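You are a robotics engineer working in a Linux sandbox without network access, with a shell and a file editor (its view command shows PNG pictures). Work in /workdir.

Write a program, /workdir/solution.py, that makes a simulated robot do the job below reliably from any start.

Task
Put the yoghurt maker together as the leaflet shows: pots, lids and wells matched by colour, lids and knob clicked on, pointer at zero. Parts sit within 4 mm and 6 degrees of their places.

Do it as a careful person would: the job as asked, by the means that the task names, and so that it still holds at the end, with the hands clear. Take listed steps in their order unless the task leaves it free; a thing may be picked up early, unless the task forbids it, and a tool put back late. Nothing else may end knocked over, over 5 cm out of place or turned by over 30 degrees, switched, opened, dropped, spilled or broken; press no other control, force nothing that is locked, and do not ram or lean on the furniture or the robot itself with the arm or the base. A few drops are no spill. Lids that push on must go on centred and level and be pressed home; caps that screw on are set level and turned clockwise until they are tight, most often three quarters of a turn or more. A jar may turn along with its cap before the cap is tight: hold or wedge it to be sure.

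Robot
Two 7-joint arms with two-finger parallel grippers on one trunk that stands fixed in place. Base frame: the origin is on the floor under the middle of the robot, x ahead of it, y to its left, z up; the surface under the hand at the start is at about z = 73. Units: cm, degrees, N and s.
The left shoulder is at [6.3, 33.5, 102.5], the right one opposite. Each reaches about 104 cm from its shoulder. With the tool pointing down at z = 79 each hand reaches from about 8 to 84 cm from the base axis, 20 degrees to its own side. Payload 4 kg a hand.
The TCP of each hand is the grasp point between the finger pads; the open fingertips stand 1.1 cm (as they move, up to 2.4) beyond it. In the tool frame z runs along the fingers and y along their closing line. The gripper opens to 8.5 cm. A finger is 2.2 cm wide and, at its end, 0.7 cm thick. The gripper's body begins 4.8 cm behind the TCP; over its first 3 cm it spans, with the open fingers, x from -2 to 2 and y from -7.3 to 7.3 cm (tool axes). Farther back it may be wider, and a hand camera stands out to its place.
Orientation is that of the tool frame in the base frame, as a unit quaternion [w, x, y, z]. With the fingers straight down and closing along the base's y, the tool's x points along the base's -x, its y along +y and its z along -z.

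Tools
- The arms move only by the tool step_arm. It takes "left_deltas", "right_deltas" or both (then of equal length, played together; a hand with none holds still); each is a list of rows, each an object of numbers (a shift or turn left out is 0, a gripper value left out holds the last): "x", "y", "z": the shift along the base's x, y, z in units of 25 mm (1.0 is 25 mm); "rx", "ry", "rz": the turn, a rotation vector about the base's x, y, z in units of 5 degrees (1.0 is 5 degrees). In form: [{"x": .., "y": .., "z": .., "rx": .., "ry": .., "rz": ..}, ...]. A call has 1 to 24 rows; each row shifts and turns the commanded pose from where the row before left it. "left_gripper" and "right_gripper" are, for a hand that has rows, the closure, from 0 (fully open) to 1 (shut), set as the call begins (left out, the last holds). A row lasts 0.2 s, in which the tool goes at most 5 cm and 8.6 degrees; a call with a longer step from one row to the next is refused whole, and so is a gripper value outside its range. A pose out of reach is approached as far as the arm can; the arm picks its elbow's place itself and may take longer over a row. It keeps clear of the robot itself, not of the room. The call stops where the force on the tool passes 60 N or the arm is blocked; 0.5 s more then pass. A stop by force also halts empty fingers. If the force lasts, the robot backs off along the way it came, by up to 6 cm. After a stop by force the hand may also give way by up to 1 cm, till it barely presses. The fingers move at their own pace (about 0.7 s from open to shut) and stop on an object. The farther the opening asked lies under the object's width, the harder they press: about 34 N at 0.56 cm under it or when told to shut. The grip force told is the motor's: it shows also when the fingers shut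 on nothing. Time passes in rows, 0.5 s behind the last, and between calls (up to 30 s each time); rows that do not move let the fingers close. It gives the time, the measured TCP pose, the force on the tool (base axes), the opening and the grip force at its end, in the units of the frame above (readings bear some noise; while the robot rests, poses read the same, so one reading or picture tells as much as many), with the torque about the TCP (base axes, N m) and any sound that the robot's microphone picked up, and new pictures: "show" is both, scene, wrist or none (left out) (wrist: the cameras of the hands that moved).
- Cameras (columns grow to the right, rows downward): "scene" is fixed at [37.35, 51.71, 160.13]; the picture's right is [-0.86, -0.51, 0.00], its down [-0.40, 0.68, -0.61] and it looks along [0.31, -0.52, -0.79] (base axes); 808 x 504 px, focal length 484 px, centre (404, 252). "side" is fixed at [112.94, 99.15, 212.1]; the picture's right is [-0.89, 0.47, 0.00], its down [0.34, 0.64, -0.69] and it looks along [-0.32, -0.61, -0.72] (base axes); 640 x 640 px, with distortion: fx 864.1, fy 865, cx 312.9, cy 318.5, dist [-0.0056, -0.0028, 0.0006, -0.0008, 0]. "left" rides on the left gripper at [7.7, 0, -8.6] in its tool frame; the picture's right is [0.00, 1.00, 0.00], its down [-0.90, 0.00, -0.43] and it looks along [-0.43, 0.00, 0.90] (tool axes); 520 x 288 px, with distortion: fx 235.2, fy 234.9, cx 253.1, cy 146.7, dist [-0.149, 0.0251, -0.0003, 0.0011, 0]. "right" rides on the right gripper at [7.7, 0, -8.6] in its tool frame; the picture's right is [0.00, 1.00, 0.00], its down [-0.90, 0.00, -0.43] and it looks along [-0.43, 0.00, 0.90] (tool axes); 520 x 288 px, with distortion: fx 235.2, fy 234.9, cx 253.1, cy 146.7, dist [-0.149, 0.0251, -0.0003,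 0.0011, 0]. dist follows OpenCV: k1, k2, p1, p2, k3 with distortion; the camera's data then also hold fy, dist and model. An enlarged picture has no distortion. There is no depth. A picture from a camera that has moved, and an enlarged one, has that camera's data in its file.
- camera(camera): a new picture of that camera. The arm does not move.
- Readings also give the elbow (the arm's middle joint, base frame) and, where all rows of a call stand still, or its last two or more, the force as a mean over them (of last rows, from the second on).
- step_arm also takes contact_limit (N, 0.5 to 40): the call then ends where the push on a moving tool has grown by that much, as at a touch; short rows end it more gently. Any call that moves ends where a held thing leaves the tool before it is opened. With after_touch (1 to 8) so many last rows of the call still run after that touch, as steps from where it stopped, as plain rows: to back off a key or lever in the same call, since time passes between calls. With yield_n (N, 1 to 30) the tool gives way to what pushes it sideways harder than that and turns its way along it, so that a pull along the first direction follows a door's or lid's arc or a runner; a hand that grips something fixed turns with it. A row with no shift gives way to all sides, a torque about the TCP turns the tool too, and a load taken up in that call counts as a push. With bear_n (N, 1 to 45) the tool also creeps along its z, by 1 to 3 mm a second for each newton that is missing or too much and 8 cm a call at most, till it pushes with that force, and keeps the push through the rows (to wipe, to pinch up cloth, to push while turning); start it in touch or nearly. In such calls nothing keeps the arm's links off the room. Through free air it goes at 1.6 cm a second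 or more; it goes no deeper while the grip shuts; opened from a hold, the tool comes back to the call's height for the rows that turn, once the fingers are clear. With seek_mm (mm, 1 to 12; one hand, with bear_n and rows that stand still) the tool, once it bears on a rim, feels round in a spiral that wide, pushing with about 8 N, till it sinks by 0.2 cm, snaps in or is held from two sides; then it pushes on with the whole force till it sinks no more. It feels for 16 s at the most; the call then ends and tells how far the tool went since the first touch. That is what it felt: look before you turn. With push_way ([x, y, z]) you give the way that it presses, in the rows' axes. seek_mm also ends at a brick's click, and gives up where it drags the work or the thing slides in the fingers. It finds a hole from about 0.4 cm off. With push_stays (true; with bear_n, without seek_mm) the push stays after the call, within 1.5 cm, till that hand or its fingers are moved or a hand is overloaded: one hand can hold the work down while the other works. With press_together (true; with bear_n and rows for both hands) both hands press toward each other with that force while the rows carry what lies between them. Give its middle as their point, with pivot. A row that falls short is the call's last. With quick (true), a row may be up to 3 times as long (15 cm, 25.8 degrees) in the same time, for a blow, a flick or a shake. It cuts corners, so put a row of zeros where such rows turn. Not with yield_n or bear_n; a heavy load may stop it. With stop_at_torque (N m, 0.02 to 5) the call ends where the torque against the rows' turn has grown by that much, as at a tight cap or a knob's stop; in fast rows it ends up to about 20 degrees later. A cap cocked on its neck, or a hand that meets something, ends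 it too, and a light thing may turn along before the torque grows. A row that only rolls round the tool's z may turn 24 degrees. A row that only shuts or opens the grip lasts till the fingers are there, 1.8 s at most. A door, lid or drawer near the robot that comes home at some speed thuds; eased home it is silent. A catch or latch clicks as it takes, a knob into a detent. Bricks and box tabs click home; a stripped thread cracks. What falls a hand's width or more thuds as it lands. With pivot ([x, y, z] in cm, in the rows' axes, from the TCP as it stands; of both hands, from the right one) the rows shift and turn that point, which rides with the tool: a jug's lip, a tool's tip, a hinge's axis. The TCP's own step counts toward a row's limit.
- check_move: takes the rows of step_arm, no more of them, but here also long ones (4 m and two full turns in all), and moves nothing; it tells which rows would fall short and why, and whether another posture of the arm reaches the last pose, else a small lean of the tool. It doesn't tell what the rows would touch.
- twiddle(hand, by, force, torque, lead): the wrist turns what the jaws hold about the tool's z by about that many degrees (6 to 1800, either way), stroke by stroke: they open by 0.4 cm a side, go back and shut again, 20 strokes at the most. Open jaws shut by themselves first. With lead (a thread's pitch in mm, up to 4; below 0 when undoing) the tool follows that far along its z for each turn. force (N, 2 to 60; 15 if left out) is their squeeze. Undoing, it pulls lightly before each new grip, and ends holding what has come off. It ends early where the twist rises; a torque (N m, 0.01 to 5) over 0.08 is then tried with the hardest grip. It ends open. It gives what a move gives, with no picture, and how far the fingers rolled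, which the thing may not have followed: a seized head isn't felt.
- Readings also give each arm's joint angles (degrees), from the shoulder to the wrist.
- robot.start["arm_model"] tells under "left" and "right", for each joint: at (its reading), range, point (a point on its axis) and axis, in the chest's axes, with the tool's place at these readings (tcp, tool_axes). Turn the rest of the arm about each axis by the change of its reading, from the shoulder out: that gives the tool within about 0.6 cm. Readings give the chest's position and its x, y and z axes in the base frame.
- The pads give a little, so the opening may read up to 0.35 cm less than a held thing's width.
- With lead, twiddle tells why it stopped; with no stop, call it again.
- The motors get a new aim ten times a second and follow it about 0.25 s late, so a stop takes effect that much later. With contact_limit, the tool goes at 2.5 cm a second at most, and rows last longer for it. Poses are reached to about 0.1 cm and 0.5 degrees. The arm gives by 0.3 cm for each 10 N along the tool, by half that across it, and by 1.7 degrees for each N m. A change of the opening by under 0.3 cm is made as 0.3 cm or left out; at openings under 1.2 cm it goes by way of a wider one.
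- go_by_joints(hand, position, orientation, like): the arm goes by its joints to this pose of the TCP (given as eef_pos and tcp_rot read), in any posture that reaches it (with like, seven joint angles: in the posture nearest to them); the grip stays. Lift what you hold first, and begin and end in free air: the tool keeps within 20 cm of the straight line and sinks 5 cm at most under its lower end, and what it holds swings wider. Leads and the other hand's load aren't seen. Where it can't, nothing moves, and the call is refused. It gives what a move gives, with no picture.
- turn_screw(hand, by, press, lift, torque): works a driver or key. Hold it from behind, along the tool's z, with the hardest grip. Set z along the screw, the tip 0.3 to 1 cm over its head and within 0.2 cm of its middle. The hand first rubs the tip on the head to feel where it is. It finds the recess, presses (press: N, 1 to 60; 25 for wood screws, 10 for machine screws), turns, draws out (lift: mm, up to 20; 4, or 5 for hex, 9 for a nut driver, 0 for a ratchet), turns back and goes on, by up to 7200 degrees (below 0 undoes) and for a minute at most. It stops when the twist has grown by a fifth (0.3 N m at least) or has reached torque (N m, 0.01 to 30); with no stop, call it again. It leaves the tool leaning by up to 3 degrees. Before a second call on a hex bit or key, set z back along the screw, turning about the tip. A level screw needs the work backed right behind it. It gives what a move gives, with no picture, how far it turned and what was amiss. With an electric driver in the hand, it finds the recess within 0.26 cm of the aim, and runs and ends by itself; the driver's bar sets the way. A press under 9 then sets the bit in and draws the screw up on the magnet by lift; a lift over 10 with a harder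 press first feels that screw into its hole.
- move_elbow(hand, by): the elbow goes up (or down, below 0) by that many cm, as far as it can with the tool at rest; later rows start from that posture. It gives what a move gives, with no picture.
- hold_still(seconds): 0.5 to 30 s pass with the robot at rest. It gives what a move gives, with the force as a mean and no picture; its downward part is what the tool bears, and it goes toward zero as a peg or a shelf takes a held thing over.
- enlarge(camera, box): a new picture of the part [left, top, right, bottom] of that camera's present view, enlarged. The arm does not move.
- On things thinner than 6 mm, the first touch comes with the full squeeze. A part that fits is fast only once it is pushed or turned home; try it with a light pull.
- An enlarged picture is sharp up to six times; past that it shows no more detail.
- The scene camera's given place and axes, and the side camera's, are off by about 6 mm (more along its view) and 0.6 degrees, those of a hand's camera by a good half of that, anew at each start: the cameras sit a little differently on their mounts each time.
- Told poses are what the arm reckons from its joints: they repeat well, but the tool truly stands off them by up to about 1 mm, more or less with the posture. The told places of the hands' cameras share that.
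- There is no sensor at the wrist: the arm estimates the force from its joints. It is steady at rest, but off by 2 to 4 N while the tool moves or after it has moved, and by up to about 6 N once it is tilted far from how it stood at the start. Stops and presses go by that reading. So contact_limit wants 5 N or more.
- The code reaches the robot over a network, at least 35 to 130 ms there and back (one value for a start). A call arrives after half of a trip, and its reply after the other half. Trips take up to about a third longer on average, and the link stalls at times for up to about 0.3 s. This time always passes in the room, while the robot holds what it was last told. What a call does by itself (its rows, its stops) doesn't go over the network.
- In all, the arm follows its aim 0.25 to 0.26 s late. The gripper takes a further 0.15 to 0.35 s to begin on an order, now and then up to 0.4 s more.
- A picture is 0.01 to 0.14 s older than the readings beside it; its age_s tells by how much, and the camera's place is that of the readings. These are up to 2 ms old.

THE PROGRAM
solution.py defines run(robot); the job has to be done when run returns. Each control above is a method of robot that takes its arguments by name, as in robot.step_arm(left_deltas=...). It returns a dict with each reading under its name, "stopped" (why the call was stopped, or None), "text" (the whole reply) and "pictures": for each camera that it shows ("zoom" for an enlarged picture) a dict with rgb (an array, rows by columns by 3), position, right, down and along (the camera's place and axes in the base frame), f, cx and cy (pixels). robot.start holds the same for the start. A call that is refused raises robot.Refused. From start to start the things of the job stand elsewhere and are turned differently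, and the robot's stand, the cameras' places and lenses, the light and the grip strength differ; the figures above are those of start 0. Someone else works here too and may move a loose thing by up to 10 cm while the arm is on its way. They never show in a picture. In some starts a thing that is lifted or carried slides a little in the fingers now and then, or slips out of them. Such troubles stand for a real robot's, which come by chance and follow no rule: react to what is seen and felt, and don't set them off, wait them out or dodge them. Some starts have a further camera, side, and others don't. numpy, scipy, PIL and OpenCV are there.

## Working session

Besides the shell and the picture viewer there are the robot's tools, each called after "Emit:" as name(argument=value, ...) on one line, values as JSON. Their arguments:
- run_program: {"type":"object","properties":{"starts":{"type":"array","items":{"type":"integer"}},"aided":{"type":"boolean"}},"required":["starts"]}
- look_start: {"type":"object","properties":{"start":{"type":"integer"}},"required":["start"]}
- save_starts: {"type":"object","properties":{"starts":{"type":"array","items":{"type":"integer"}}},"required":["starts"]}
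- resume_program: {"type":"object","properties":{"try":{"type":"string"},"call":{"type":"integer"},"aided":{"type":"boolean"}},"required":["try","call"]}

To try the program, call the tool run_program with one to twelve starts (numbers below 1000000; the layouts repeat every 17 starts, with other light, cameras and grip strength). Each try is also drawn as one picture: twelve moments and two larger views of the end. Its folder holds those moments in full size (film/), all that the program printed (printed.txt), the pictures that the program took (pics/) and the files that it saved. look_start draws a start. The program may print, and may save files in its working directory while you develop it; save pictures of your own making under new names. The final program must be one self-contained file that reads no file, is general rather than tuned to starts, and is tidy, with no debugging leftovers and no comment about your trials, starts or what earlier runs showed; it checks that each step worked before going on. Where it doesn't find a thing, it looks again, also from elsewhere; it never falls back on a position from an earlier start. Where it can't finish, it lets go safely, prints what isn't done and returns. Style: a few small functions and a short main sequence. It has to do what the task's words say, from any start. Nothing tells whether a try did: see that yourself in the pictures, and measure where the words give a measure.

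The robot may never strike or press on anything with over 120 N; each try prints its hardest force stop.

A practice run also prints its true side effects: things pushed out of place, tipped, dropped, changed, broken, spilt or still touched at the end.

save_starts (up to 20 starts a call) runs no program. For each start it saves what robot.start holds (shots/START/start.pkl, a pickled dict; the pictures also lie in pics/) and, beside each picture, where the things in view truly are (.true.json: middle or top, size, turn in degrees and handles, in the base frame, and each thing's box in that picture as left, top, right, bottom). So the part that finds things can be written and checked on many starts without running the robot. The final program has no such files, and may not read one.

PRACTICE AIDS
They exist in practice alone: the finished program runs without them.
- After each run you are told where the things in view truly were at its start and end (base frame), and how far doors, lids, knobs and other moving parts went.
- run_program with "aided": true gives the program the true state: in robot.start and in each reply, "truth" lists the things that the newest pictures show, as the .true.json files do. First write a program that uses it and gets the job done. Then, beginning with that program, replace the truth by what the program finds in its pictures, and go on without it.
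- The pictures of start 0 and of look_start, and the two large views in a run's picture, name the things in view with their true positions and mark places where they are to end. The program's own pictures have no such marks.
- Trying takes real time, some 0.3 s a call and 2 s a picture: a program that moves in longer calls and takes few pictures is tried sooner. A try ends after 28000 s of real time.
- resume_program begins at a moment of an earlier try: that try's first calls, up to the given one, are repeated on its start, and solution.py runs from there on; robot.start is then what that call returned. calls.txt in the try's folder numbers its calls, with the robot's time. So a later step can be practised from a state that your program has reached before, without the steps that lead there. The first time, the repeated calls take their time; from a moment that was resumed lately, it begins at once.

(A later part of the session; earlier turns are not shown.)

```bash
cd /workdir; cat src/f_steps.py src/z_debug.py
```

```text
# ---------------------------------------------------------------- the steps

def scan(bench, arm):
    """Pictures of this arm's side of the table; after setbacks they are taken from elsewhere."""
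    bench.use(arm)
    arm.rise()
    arm.grip(8.5)
    views, side, shift = [], np.sign(arm.shoulder[1]), bench.random.uniform(0, min(3 * bench.doubt, 6), 3)
    for x, y, lean in ((46, 40, 0), (61, 40, 25), (61, 20, 25), (61, 0, 25), (46, 0, 10), (46, 20, 0)):
        arm.travel(pose(shift * [1, -side, 0] + (x, side * y, 104), frame(heading(0) * lean, 5 * side * shift[2])), 3)
        views.append(arm.look())
    return views


def learn_maker(bench):
    """Finds the maker and tunes both hand cameras on its wells; gives the pictures of the table."""
    table, found = [], []
    for arm in bench.arms:
        views = scan(bench, arm)
        table += views
        maker, close = find_maker(table), []
        centre = maker[:3, 3]
        out, reach = bearing(centre - arm.shoulder), np.linalg.norm((centre - arm.shoulder)[:2])
        for aside, roll, distance in ((-20, -45, 22), (0, -85, 11), (0, 85, 11), (20, 45, 22)):
            axes = frame(heading(out) * np.interp(reach, [40, 85], [0, 40]) + heading(out + 90) * aside, out + roll)
            arm.travel(pose(centre - distance * axes[:, 2], axes), 3)
            close.append(arm.look(centre, 10))
        found.append(calibrate(arm, maker, views + close))
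    bench.maker = pose(np.mean(found, 0)[:3, 3]) @ spin(bearing(np.mean(found, 0)[:3, 0]))
    return table


def survey(bench):
    """Looks over the whole table and finds the maker and all parts that aren't seated yet."""
    if bench.maker is None:
        views = learn_maker(bench)
    else:
        views = [view for arm in sorted(bench.arms, key=lambda arm: arm is not bench.busy) for view in scan(bench, arm)]
    x, y, _ = np.moveaxis(local(bench.maker, GRID), -1, 0)
    region, options = (x > EDGE - 2) & (np.abs(y) < -WALL) & ((x < LEAFLET[0] + 3) | (y < 0) | (y > 30)), []
    for part in bench.parts:
        part.pose = bench.seats(part)[0] if part.done else None
        found = [] if part.done else part.search(views, region)
        options += [(match + .1 * isinstance(part, Lid), part, T) for match, T in found]
    for match, part, T in sorted(options, key=score, reverse=True):
        rivals = [other for other in bench.parts[:-1] if other.pose is not None and other is not part.under]
        if part.pose is None and match > .3 and all(other.distance(T[:3, 3]) > 0 for other in rivals):
            part.pose = T


def inspect(bench, part):
    """Looks closely at the part from two sides and renews its pose."""
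    if part.pose is None:
        raise Setback('it is not in sight')
    arm, tools = bench.plan_looks(part)
    bench.use(arm)
    views = []
    for tool in sorted(tools, key=arm.miss):
        arm.travel(tool, 2)
        if arm.width < 8:
            arm.grip(8.5)
        views.append(arm.look(part.pose[:3, 3], 16 if isinstance(part, Cover) else 1.5 * part.radius + 2.5))
    match, part.pose = part.measure(views)
    if match < .3:
        raise Setback('it is not where it was')


def pick(bench, arm, part, tool):
    """Takes a last look from just above the part, grips it and lifts it."""
    bench.use(arm)
    arm.travel(tool, .4)
    arm.grip(part.opening)
    hover = 3.3 + part.half
    if arm.lower(raised(tool, hover)):
        raise Setback('something is in the way')
    view = arm.look(part.pose[:3, 3], part.radius + 3)
    match, T = part.refine(part.pose, [view], basis_in(part.pose, np.eye(3)[:2]))
    if match < .25 or np.linalg.norm((T - part.pose)[:3, 3]) > 1:
        raise Setback('it has moved')
    tool, part.pose = pose((T - part.pose)[:3, 3]) @ tool, T
    arm.settle(raised(tool, hover), .2)
    if arm.lower(tool) and arm.miss(tool) > .5:
        raise Setback('the fingers met something')
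    arm.settle(tool, .15)
    arm.grip(0)
    if abs(arm.width - 2 * part.radius + .05) > .35:
        arm.grip(part.opening)
        raise Setback('the grip missed it')
    held = np.linalg.inv(arm.pose) @ part.pose
    axis = held[:3, 2]
    arm.part, arm.held = part, pose(held[:3, 3] * [1, 0, 1], swing(axis, axis * [1, 0, 1]) @ held[:3, :3])
    part.clicked = False
    arm.rise()


def check_grip(arm):
    """Looks at the held part and notes how it has slid in the fingers."""
    expected = arm.pose @ arm.held
    view = arm.look(expected[:3, 3], arm.part.radius + 2.5)
    arm.held = np.linalg.inv(arm.pose) @ arm.part.in_hand(view, expected, arm.pose)


def carry(arm, plan):
    """Brings the held part over the tool pose that plan gives, as it sits in the fingers on arrival; gives that pose."""
    arm.travel(plan())
    check_grip(arm)
    tool = plan()
    arm.travel(tool, .3)
    return tool


def let_go(arm):
    part = arm.part
    part.pose = arm.pose @ arm.held
    arm.grip(part.opening)
    arm.rise()


def seat(bench, arm):
    """Lowers the held part into its seat, feels for the seat where it catches, and presses till it clicks."""
    part = arm.part
    for _ in range(2):
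        tool = carry(arm, lambda: bench.plan_place(arm, bench.seats(part)))
        if not arm.lower(raised(tool, 3)):
            arm.settle(raised(tool, 3))
            if not arm.lower(raised(tool, -1.3)) and part.under:
                part.under.done = False
                raise Setback('there is no pot under it')
        for _ in range(2):
            if .7 < (arm.pose - tool)[2, 3] < 2.6:
                arm.step([{}] * 4, bear_n=10, seek_mm=6, push_way=[0, 0, -1])
        height = (arm.pose - tool)[2, 3]
        if height <= .7 and part.snaps and not part.clicked:
            arm.lower(raised(arm.pose, -1.3 - height), force=28)
        if height <= .7:
            return let_go(arm)
        arm.rise()
    raise Setback('it does not go into its seat')


def set_aside(bench, arm):
    """Sets the held part down on a free spot, upright if the grip allows."""
    rests, costs = bench.rests(arm.part)
    tool = carry(arm, lambda: bench.plan_place(
        arm, rests @ np.linalg.inv(square_up(arm.held, np.eye(3)[1])) @ arm.held, costs))
    arm.lower(raised(tool, -1))
    if (arm.pose - tool)[2, 3] > 1:
        raise Setback('the spot is not free')
    let_go(arm)


def press_home(bench, part):
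    """Presses a part that lies on its seat home with the shut fingertips."""
    options = []
    for arm, slant in itertools.product(bench.arms, (0, -15, 15, -30, 30)):
        axes = turn([0, slant, 0]) @ FLIP[:3, :3]
        tools = part.pose @ spins(30) @ pose(part.half * UP - axes @ [np.sign(slant), 0, finger_reach(0)], axes)
        costs = bench.cost(arm, tools, part) + abs(slant) / 3
        options.append((costs.min(), arm, tools[costs.argmin()]))
    _, arm, tool = min(options, key=score)
    bench.use(arm)
    arm.travel(tool, .15)
    arm.grip(0)
    arm.lower(raised(tool, -1))
    if abs((arm.pose - tool)[2, 3]) > .8:
        raise Setback('the fingertips did not meet it')
    arm.step([{}] * 6, bear_n=40, push_way=[0, 0, -1])
    part.clicked = True
    arm.rise()


def is_seated(bench, part):
    gaps = np.linalg.inv(bench.seats(part)) @ part.pose
    (x, y, z), twist = gaps[0, :3, 3], np.abs(bearing(gaps[:, :3, 0])).min() * (part.symmetry > 15)
    return np.hypot(x, y) < part.leeway and abs(z) < .55 and angle(gaps[0, :3, 2], UP) < 6 and twist < 4


def recover(bench):
    """Frees the hands: sets down what they hold, if need be right where they are."""
    for arm in bench.arms:
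        for _ in range(3):
            with contextlib.suppress(Setback):
                if arm.part:
                    set_aside(bench, arm)
        with contextlib.suppress(Setback):
            if arm.part:
                arm.lower(raised(arm.pose, TABLE - arm.pose[2, 3]))
                let_go(arm)
        arm.rise()


def advance(bench, part):
    """Looks at the part and takes it a step nearer to its seat; it is done once a look shows it seated."""
    inspect(bench, part)
    if not is_seated(bench, part):
        arm, tool, direct = bench.plan_grip(part)
        pick(bench, arm, part, tool)
        (seat if direct else set_aside)(bench, arm)
    elif part.snaps and not part.clicked:
        press_home(bench, part)
    else:
        part.pose, part.done, bench.doubt = bench.seats(part)[0], True, 0


def run(robot):
    bench, rounds, lost = Bench(robot), collections.Counter(), True
    while (part := next((part for part in bench.parts if not part.done), None)) and rounds[part] < 12:
        rounds[part] += 1
        try:
            if lost or part.pose is None:
                survey(bench)
            lost = False
            advance(bench, part)
        except (Setback, robot.Refused) as reason:
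            print(f'{part.name}: {reason}; looking again')
            lost, bench.doubt = True, bench.doubt + 1
            recover(bench)
    for arm in bench.arms:
        arm.move(arm.home)
    missing = [part.name for part in bench.parts if not part.done]
    print('Not done: ' + ', '.join(missing) if missing else 'The yoghurt maker is put together.')


# ======================= dev logging =======================
import pickle as _pk, time as _time, traceback as _tb
_L = dict(views=[], events=[], truth=[], out=[], tag='start', clock=0, ncall=0, T={})
_NAMES = {'pot': 'yoghurt pot', 'lid': 'pot lid', 'knob': 'timer knob', 'cover': 'clear cover'}
_print = print
def _say(*a):
    _L['out'].append(f"[{_L['ncall']:3d} {_L['clock']:5.0f}] " + ' '.join(str(x) for x in a))
def print(*a):
    _say('PRINT', *a); _print(*a); _L['n'] = _L.get('n', 0) + 1
    if _L['n'] > 7: raise RuntimeError('too many')
def _r(v, n=2): return np.round(np.asarray(v, float), n).tolist()
def _err(part, T):
    c = T[:3, 3] - (4.4 * T[:3, 2] if isinstance(part, Cover) else 0)
    ts = [t for t in _L['truth'] if t['name'] == _NAMES[type(part).__name__.lower()]]
    if not ts: return f'at {_r(c,1)} tilt {angle(T[:3,2],UP):.0f}'
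    t = min(ts, key=lambda t: np.linalg.norm(c - t['centre']))
    s = f"at {_r(c,1)} err {_r(c - t['centre'])} tilt {angle(T[:3,2],UP):.1f}/{t['tilt']}"
    if isinstance(part, Knob): s += f" yawerr {wrap(bearing(T[:3,0]) - t['yaw'] - 180):.1f}"
    if isinstance(part, Cover): s += f" yawerr {wrap(2 * (bearing(T[:3,1]) - t['yaw'])) / 2:.1f}"
    return s
class _Robot:
    def __init__(s, robot): s._r, s.start, s.Refused = robot, robot.start, robot.Refused
    def __getattr__(s, name):
        f = getattr(s._r, name)
        def call(**k):
            _L['ncall'] += 1
            r = f(**k); _L['clock'] = r.get('clock', _L['clock'])
            if r.get('pictures') and 'truth' in r: _L['truth'] = r['truth']
            if name in ('move_elbow', 'go_by_joints'): _L.setdefault('moves', []).append(f"{_L['ncall']} {name} {k['hand']} {r[k['hand'] + '_joint angles']}")
            if name == 'step_arm':
                h = 'left' if 'left_deltas' in k else 'right'
                heard = [l for l in r['text'].splitlines() if l.startswith('heard') or 'since the first touch' in l]
                _L.setdefault('moves', []).append(f"{_L['ncall']} {_L['clock']:.0f} {_L['tag']} {h} {r[h + '_eef_pos']} J {r[h + '_joint angles']} n {len(k[h + '_deltas'])}")
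                if r['stopped'] or heard:
                    _say('     ', h, {a: b for a, b in k.items() if a in ('bear_n', 'contact_limit')}, r[h + '_eef_pos'], 'w', r[h + '_grip_width'], 'F', _r(r[h + '_contact_force'], 0), heard, (r['stopped'] or '').split(': ')[-1][:40])
            return r
        return call
_look = Arm.look
def _look2(self, target=None, size=0):
    v = _look(self, target, size)
    _L['views'].append(dict(v.picture, tag=_L['tag'], hand=self.name, P=self.pose[:3, 3], R=self.pose[:3, :3], w=self.width, truth=_L['truth'], mount=self.mount, white=self.white, target=target, call=_L['ncall'], held=self.held if self.part else None,
                            poses={p.name: p.pose for p in _L['bench'].parts}, maker=_L['bench'].maker))
    return v
Arm.look = _look2
_binit = Bench.__init__
def _binit2(self, robot):
    _binit(self, robot); _L['bench'] = self
Bench.__init__ = _binit2
def _wrapm(cls, name):
    f = getattr(cls, name)
    def g(self, *a):
        r = f(self, *a); _L['best'] = max(_L.get('best', 0), r[0]); return r
    setattr(cls, name, g)
_wrapm(Part, 'refine'); _wrapm(Cover, 'refine')
_rise = Arm.rise
def _rise2(self):
    if _L['tag'][0] == 'pick' and self.part:
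        old = _L['tag']; _L['tag'] = ('gripped', self.part.name); self.look((self.pose @ self.held)[:3, 3], self.part.radius + 2.5); _L['tag'] = old
    _rise(self)
Arm.rise = _rise2
def _wrap(name, after):
    f = globals()[name]
    def g(*a):
        part = next((x for x in a if isinstance(x, Part)), None) or next((x.part for x in a if isinstance(x, Arm)), None)
        old = _L['tag']; _L['tag'] = (name, part.name if part else None); _L['best'] = 0; t = _time.process_time()
        arm = next((x for x in a if isinstance(x, Arm)), None); before = arm.held if arm else None
        try: r = f(*a)
        except Exception as e:
            _say(name, part.name if part else '', 'RAISED', repr(e), f"best {_L['best']:.2f}"); raise
        finally: _L['tag'] = old
        _say(name, part.name if part else '', after(part, arm, before, r), f"best {_L['best']:.2f} cpu {_time.process_time() - t:.1f}")
        return r
    globals()[name] = g
_wrap('learn_maker', lambda p, a, b, r: f"maker {_r(_L['bench'].maker[:3,3])} yaw {bearing(_L['bench'].maker[:3,0]):.2f} mounts {[_r(x.mount[:3,3]) for x in _L['bench'].arms]}")
_wrap('survey', lambda p, a, b, r: '; '.join(f"{q.name} {None if q.pose is None else (_r(q.pose[:3,3],1), round(float(angle(q.pose[:3,2],UP))))}" for q in _L['bench'].parts if not q.done))
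_wrap('inspect', lambda p, a, b, r: _err(p, p.pose) + f" seat {_r(p.pose[:3,3] - _L['bench'].seats(p)[0][:3,3]) if np.linalg.norm(p.pose[:3,3] - _L['bench'].seats(p)[0][:3,3]) < 3 else ''}")
_wrap('pick', lambda p, a, b, r: _err(p, p.pose) + f' w {a.width}')
_wrap('check_grip', lambda p, a, b, r: f"prior {_err(p, a.pose @ b)} | new {_err(p, a.pose @ a.held)} | d {_r((a.held - b)[:3,3])} {angle(a.held[:3,2], b[:3,2]):.1f}")
for _n in ('seat', 'set_aside', 'press_home'): _wrap(_n, lambda p, a, b, r: f"{_r(p.pose[:3,3] - _L['bench'].seats(p)[0][:3,3])} clicked {p.clicked}")
_pg = Bench.plan_grip
def _pg2(self, part):
    t = _time.process_time(); arm, tool, direct = _pg(self, part); lean, yaw = lean_and_yaw(tool)
    _say('plan', part.name, arm.name, 'direct' if direct else 'ASIDE', 'lean', _r(lean[:2], 0), 'yaw', round(float(yaw)), f'cpu {_time.process_time() - t:.1f}')
    return arm, tool, direct
Bench.plan_grip = _pg2
_run = run
def run(robot):
    try: _run(_Robot(robot))
    except Exception: _say(_tb.format_exc()); _print(_tb.format_exc()[-600:])
    finally:
        open('log.txt', 'w').write('\n'.join(_L['out']) + '\n')
        open('moves.txt', 'w').write('\n'.join(_L.get('moves', [])) + '\n')
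        for v in _L['views']: v['rgb'] = cv2.imencode('.png', v['rgb'])[1]
        _pk.dump(_L['views'], open('views.pkl', 'wb'))
```

```bash
cd /workdir; for f in dev/fk.py dev/lg.py dev/plantest.py dev/off.py dev/rv.py dev/survtest.py; do echo "== $f"; cat $f; done; ls runs | tail -30
```

```text
== dev/fk.py
import pickle,re,glob,sys,numpy as np
from scipy.spatial.transform import Rotation as Ro
S0=pickle.load(open('/workdir/shots/0/start.pkl','rb')); TR=pickle.load(open('/workdir/dev/truth.pkl','rb'))
def fk(hand,q):
    m=S0['arm_model'][hand]; P=np.array([*m['point'],m['tcp']],float); A=np.array(m['axis'],float)
    for i in range(7):
        R=Ro.from_rotvec(A[i]*(q[i]-m['at'][i]),degrees=True); P[i+1:]=R.apply(P[i+1:]-P[i])+P[i]
        if i<6: A[i+1:]=R.apply(A[i+1:])
    return P+S0['chest position']
def moves(d):
    for l in open(d+'/moves.txt'):
        m=re.match(r"(\d+) (\d+) (.*) (left|right) (\[.*\]) J (\[.*\]) n",l)
        if m: yield int(m[1]),m[3],m[4],np.array(eval(m[5])),np.array(eval(m[6]))
def digest(d,show=True):
    wall=TR[int(d.split('start')[1])%17][('base',None)]['centre'][1]-64; rows=[]
    for c,tag,h,p,q in moves(d):
        P=fk(h,q); s,e,w=P[1],P[3],P[5]; n=np.cross([0,0,1],w-s); lat=(e-s)@n/np.linalg.norm(n)
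        rows.append((c,tag,h,e[1]-wall,w[1]-wall,lat,*q))
    f=lambda k,sg:(lambda r:f"{r[k]:.0f}@{r[0]}")(max(rows,key=lambda r:sg*r[k] if sg else abs(r[k])))
    print(d.split('/')[-1],'elbow-wall',f(3,-1),'wrist-wall',f(4,-1),'lat',f(5,0),'J2min',f(7,-1),'J5',f(10,0),'J6',f(11,-1),f(11,1),'J7',f(12,0))
    return rows
if __name__=='__main__':
    for d in sorted(glob.glob(f'/workdir/runs/{sys.argv[1]}*')): digest(d)
== dev/lg.py
import sys,re,glob
# lg.py RUN [pattern]: compact view of the logs of one run_program call
import numpy as np
for d in sorted(glob.glob(f'/workdir/runs/{sys.argv[1]}*')):
    try: L=open(d+'/log.txt').read().splitlines()
    except Exception: print(d,'no log'); continue
    print('==',d.split('/')[-1],L[-1][:60])
    for l in L:
        show=False
        if len(sys.argv)>2: show=re.search(sys.argv[2],l)
        else:
            if re.search('RAISED|ASIDE|set_aside|press_home|blocked|Error|File|pop|thud|fell|left the',l): show=True
            if 'survey' in l and 'None' in l: show=True; l=l[:14]+' survey missing '+str(re.findall(r'([a-z ]+) None',l))
            m=re.search(r'best (\d\.\d+)',l)
            if m and re.search('inspect|pick',l) and float(m.group(1))<.42: show=True
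            if re.search(r'\] (inspect|pick|check_grip)',l):
                for e in re.findall(r'err (\[.*?\]) tilt ([\d.]+)/(\d+)',l):
                    if np.abs(eval(e[0])).max()>.3 or abs(float(e[1])-float(e[2]))>5: show=True
                for e in re.findall(r'yawerr (-?[\d.]+)',l):
                    if abs(float(e))>2.5: show=True
        if show: print(re.sub(r' cpu [\d.]+','',l)[:250])
    print('   seeks',sum("'bear_n': 10" in l for l in L),'snaps',sum('snap' in l for l in L))
== dev/plantest.py
import sys,time; sys.path.insert(0,'/workdir/dev')
from off import *
from multiprocessing import Pool
class R: pass
AX={(0,'yellow pot'):(0,-1,0),(11,'yellow pot'):(0,-1,0),(8,'green pot'):(1,-.14,0),(8,'purple pot'):(1,0,0),(15,'red pot'):(1,0,0),(5,'green pot'):(.26,0,.97),(13,'green pot'):(.34,0,.94),(16,'red pot'):(.33,0,.95),(10,'purple lid'):(0,-.45,.89),(4,'knob'):(-.67,0,.74)}
for j in (7,8,13,14): AX[(j,'knob')]=(-1,0,0)
def bench(i):
    r=R(); r.start=pickle.load(open(f'/workdir/shots/{i}/start.pkl','rb')); b=Bench(r); TT=TRUTH[i]
    b.maker=pose(np.array(TT[('base',None)]['centre'])+[2.3,0,2.3]); b.busy=b.arms[0]
    for p in b.parts:
        kind=type(p).__name__.lower(); k=(kind,p.paint if p.paint in PAINTS else None); t=TT[k]
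        p.pose=pose(tcentre(i,k),swing(UP,unit(np.array(AX.get((i,p.name),UP),float)))@turn(UP*(t['yaw']+(180 if kind=='knob' else 90))))
    return b
def go(i):
    b=bench(i); s=f'{i}:'
    t0=time.process_time()
    for p in b.parts:
        for n in range(4):
            b.busy=b.plan_looks(p)[0]
            try: arm,tool,direct=b.plan_grip(p)
            except Setback as e: s+=f' {p.name} FAIL;'; break
            b.busy=arm
            c1=b.cost(arm,tool[None],p)[0]; arm.part=p; arm.held=np.linalg.inv(tool)@p.pose
            if direct: t2=b.plan_place(arm,b.seats(p))
            else:
                rests,costs=b.rests(p); t2=b.plan_place(arm,rests@np.linalg.inv(square_up(arm.held,np.eye(3)[1]))@arm.held,costs)
            T=t2@arm.held; c2=b.cost(arm,t2[None],p)[0]; arm.part=None
            a1,a2=angle(tool[:3,2],-UP),angle(t2[:3,2],-UP)
            if a1>21 or a2>21 or c1+c2>14 or not direct: s+=f' {p.name} {arm.name[0]} {a1:.0f}/{a2:.0f} c{c1:.0f}/{c2:.0f}'+('' if direct else f' ASIDE{T[:3,3].round(0).tolist()} ax{T[:3,2].round(1).tolist()}')+';'
            p.pose=T
            if direct: break
        p.pose=b.seats(p)[0]; p.done=True
    print(s,'%.0fs'%(time.process_time()-t0),flush=True)
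if __name__=='__main__': Pool(2).map(go,[int(a) for a in sys.argv[1:]] or range(17))
== dev/off.py
import sys,pickle,importlib,types,glob; sys.path.insert(0,'/workdir/dev')
import numpy as np
from data import views as rawviews
S=types.ModuleType('S'); 
src=''.join(open(f).read() for f in sorted(glob.glob('/workdir/src/[a-y]_*.py')))
open('/tmp/S.py','w').write(src); sys.path.insert(0,'/tmp'); import S; from S import *
TRUTH=pickle.load(open('/workdir/dev/truth.pkl','rb'))
class FA:
    def __init__(s): s.mount=np.eye(4); s.white=np.ones(3)
def mk(arms,v):
    a=arms[v['hand']]; a.pose=pose(v['P'],v['R']); a.width=v['w']; w=View(a,v); w.tag=v['tag']; w.hand=v['hand']; return w
def prep(i):
    arms={'left':FA(),'right':FA()}; V=[mk(arms,v) for v in rawviews(i)]
    B=np.array(TRUTH[i][('base',None)]['centre'])+[2.3,0,2.3]; res=[]
    for h,a in arms.items():
        m,match=calibrate(a,pose(B+[.3,.3,0]),[v for v in V if v.hand==h and v.tag in('survey','base')]); res.append((m[:3,3]-B,bearing(m[:3,0]),match,a.mount[:3,3]))
    return arms,V,res
def tcentre(i,k):
    t=TRUTH[i][k]; c=np.array(t['centre'])
    return c+[0,0,4.4] if k[0]=='cover' else c
== dev/rv.py
from off import *
import cv2
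def load(run):
    L=pickle.load(open(f'/workdir/runs/{run}/views.pkl','rb'))
    arms={'left':FA(),'right':FA()}; V=[]
    for v in L:
        v['rgb']=cv2.imdecode(v['rgb'],1); w=mk(arms,v); w.d=v; V.append(w)
    for h,a in arms.items():
        last=[v for v in L if v['hand']==h]
        if last: a.mount,a.white=last[-1]['mount'],last[-1]['white']
    return arms,V
PARTS={p.name:p for p in leaflet_order()}
NAMES={'Pot':'yoghurt pot','Lid':'pot lid','Knob':'timer knob','Cover':'clear cover'}
def truth_near(v,part,c):
    ts=[t for t in v.d['truth'] if t['name']==NAMES[type(part).__name__]]
    return min(ts,key=lambda t:np.linalg.norm(c-t['centre'])) if ts else None
def events(V,tag):
    out=[]
    for v in V:
        if v.d['tag'][0]==tag:
            if tag=='inspect' and out and len(out[-1])==1 and out[-1][0].d['tag']==v.d['tag'] and v.d['call']-out[-1][0].d['call']<7: out[-1].append(v)
            else: out.append([v])
    return out
== dev/survtest.py
from rv import *
import sys
def one(label,views,maker,truth):
    x,y,_=np.moveaxis(local(maker,GRID),-1,0)
    region=(x>EDGE-2)&(np.abs(y)<-WALL)&((x<LEAFLET[0]+3)|(y<0)|(y>30)); row=[]
    for p in leaflet_order():
        kind=type(p).__name__.lower(); t=truth[(kind,p.paint if p.paint in PAINTS else None)]
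        c=np.array(t['centre'])+(4.4*UP if kind=='cover' else 0)
        f=p.search(views,region)
        good=max([(m,angle(T[:3,2],UP),np.linalg.norm(T[:3,3]-c)) for m,T in f if np.linalg.norm(T[:3,3]-c)<2],default=(0,0,0))
        bad=max([(m,T) for m,T in f if np.linalg.norm(T[:3,3]-c)>=2],key=score,default=(0,np.eye(4)))
        near=min(truth,key=lambda k:np.linalg.norm(bad[1][:3,3]-truth[k]['centre'])); nd=np.linalg.norm(bad[1][:3,3]-truth[near]['centre'])
        ALL.append((kind,good[0],bad[0]))
        if good[0]<.3 or bad[0]>.7*good[0] or abs(good[1]-t['tilt'])>15 and kind=='pot':
            row.append(f"{p.name} {good[0]:.2f} t{good[1]:.0f}/{t['tilt']} bad {bad[0]:.2f} {near if nd<4 else np.round(bad[1][:3,3]-maker[:3,3])}")
    print(label,'; '.join(row),flush=True)
ALL=[]
import data
for a in sys.argv[1:]:
    if a.isdigit():
        i=int(a); arms={'left':FA(),'right':FA()}; V=[mk(arms,v) for v in rawviews(i)]
        B=np.array(TRUTH[i][('base',None)]['centre'])+[2.3,0,2.3]
        for h,arm in arms.items(): m=calibrate(arm,pose(B),[v for v in V if v.hand==h and v.tag in('survey','base')])
        one(a,[v for v in V if v.tag=='survey'],m,TRUTH[i])
    else:
        arms,V=load(a); i=int(a.split('start')[1])%17
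        views=[v for v in V if v.d['tag'][0]=='learn_maker' and v.d['target'] is None]
        one(a,views,V[-1].d['maker'],TRUTH[i])
for k in('pot','lid','knob','cover'):
    g=np.array([r[1:] for r in ALL if r[0]==k]); print(k,'true',np.round(np.percentile(g[:,0],[0,10,50]),2),'false',np.round(np.percentile(g[:,1],[50,90,100]),2))
009_start2
009_start3
009_start4
009_start5
009_start6
009_start7
009_start8
010_start10
010_start11
010_start12
010_start13
010_start14
010_start15
010_start16
010_start9
011_start3
012_start3
013_start3
014_start3
015_start17
015_start21
015_start25
015_start27
015_start30
016_start17
017_start17
018_start17
019_start17
019_start3
020_start17
```

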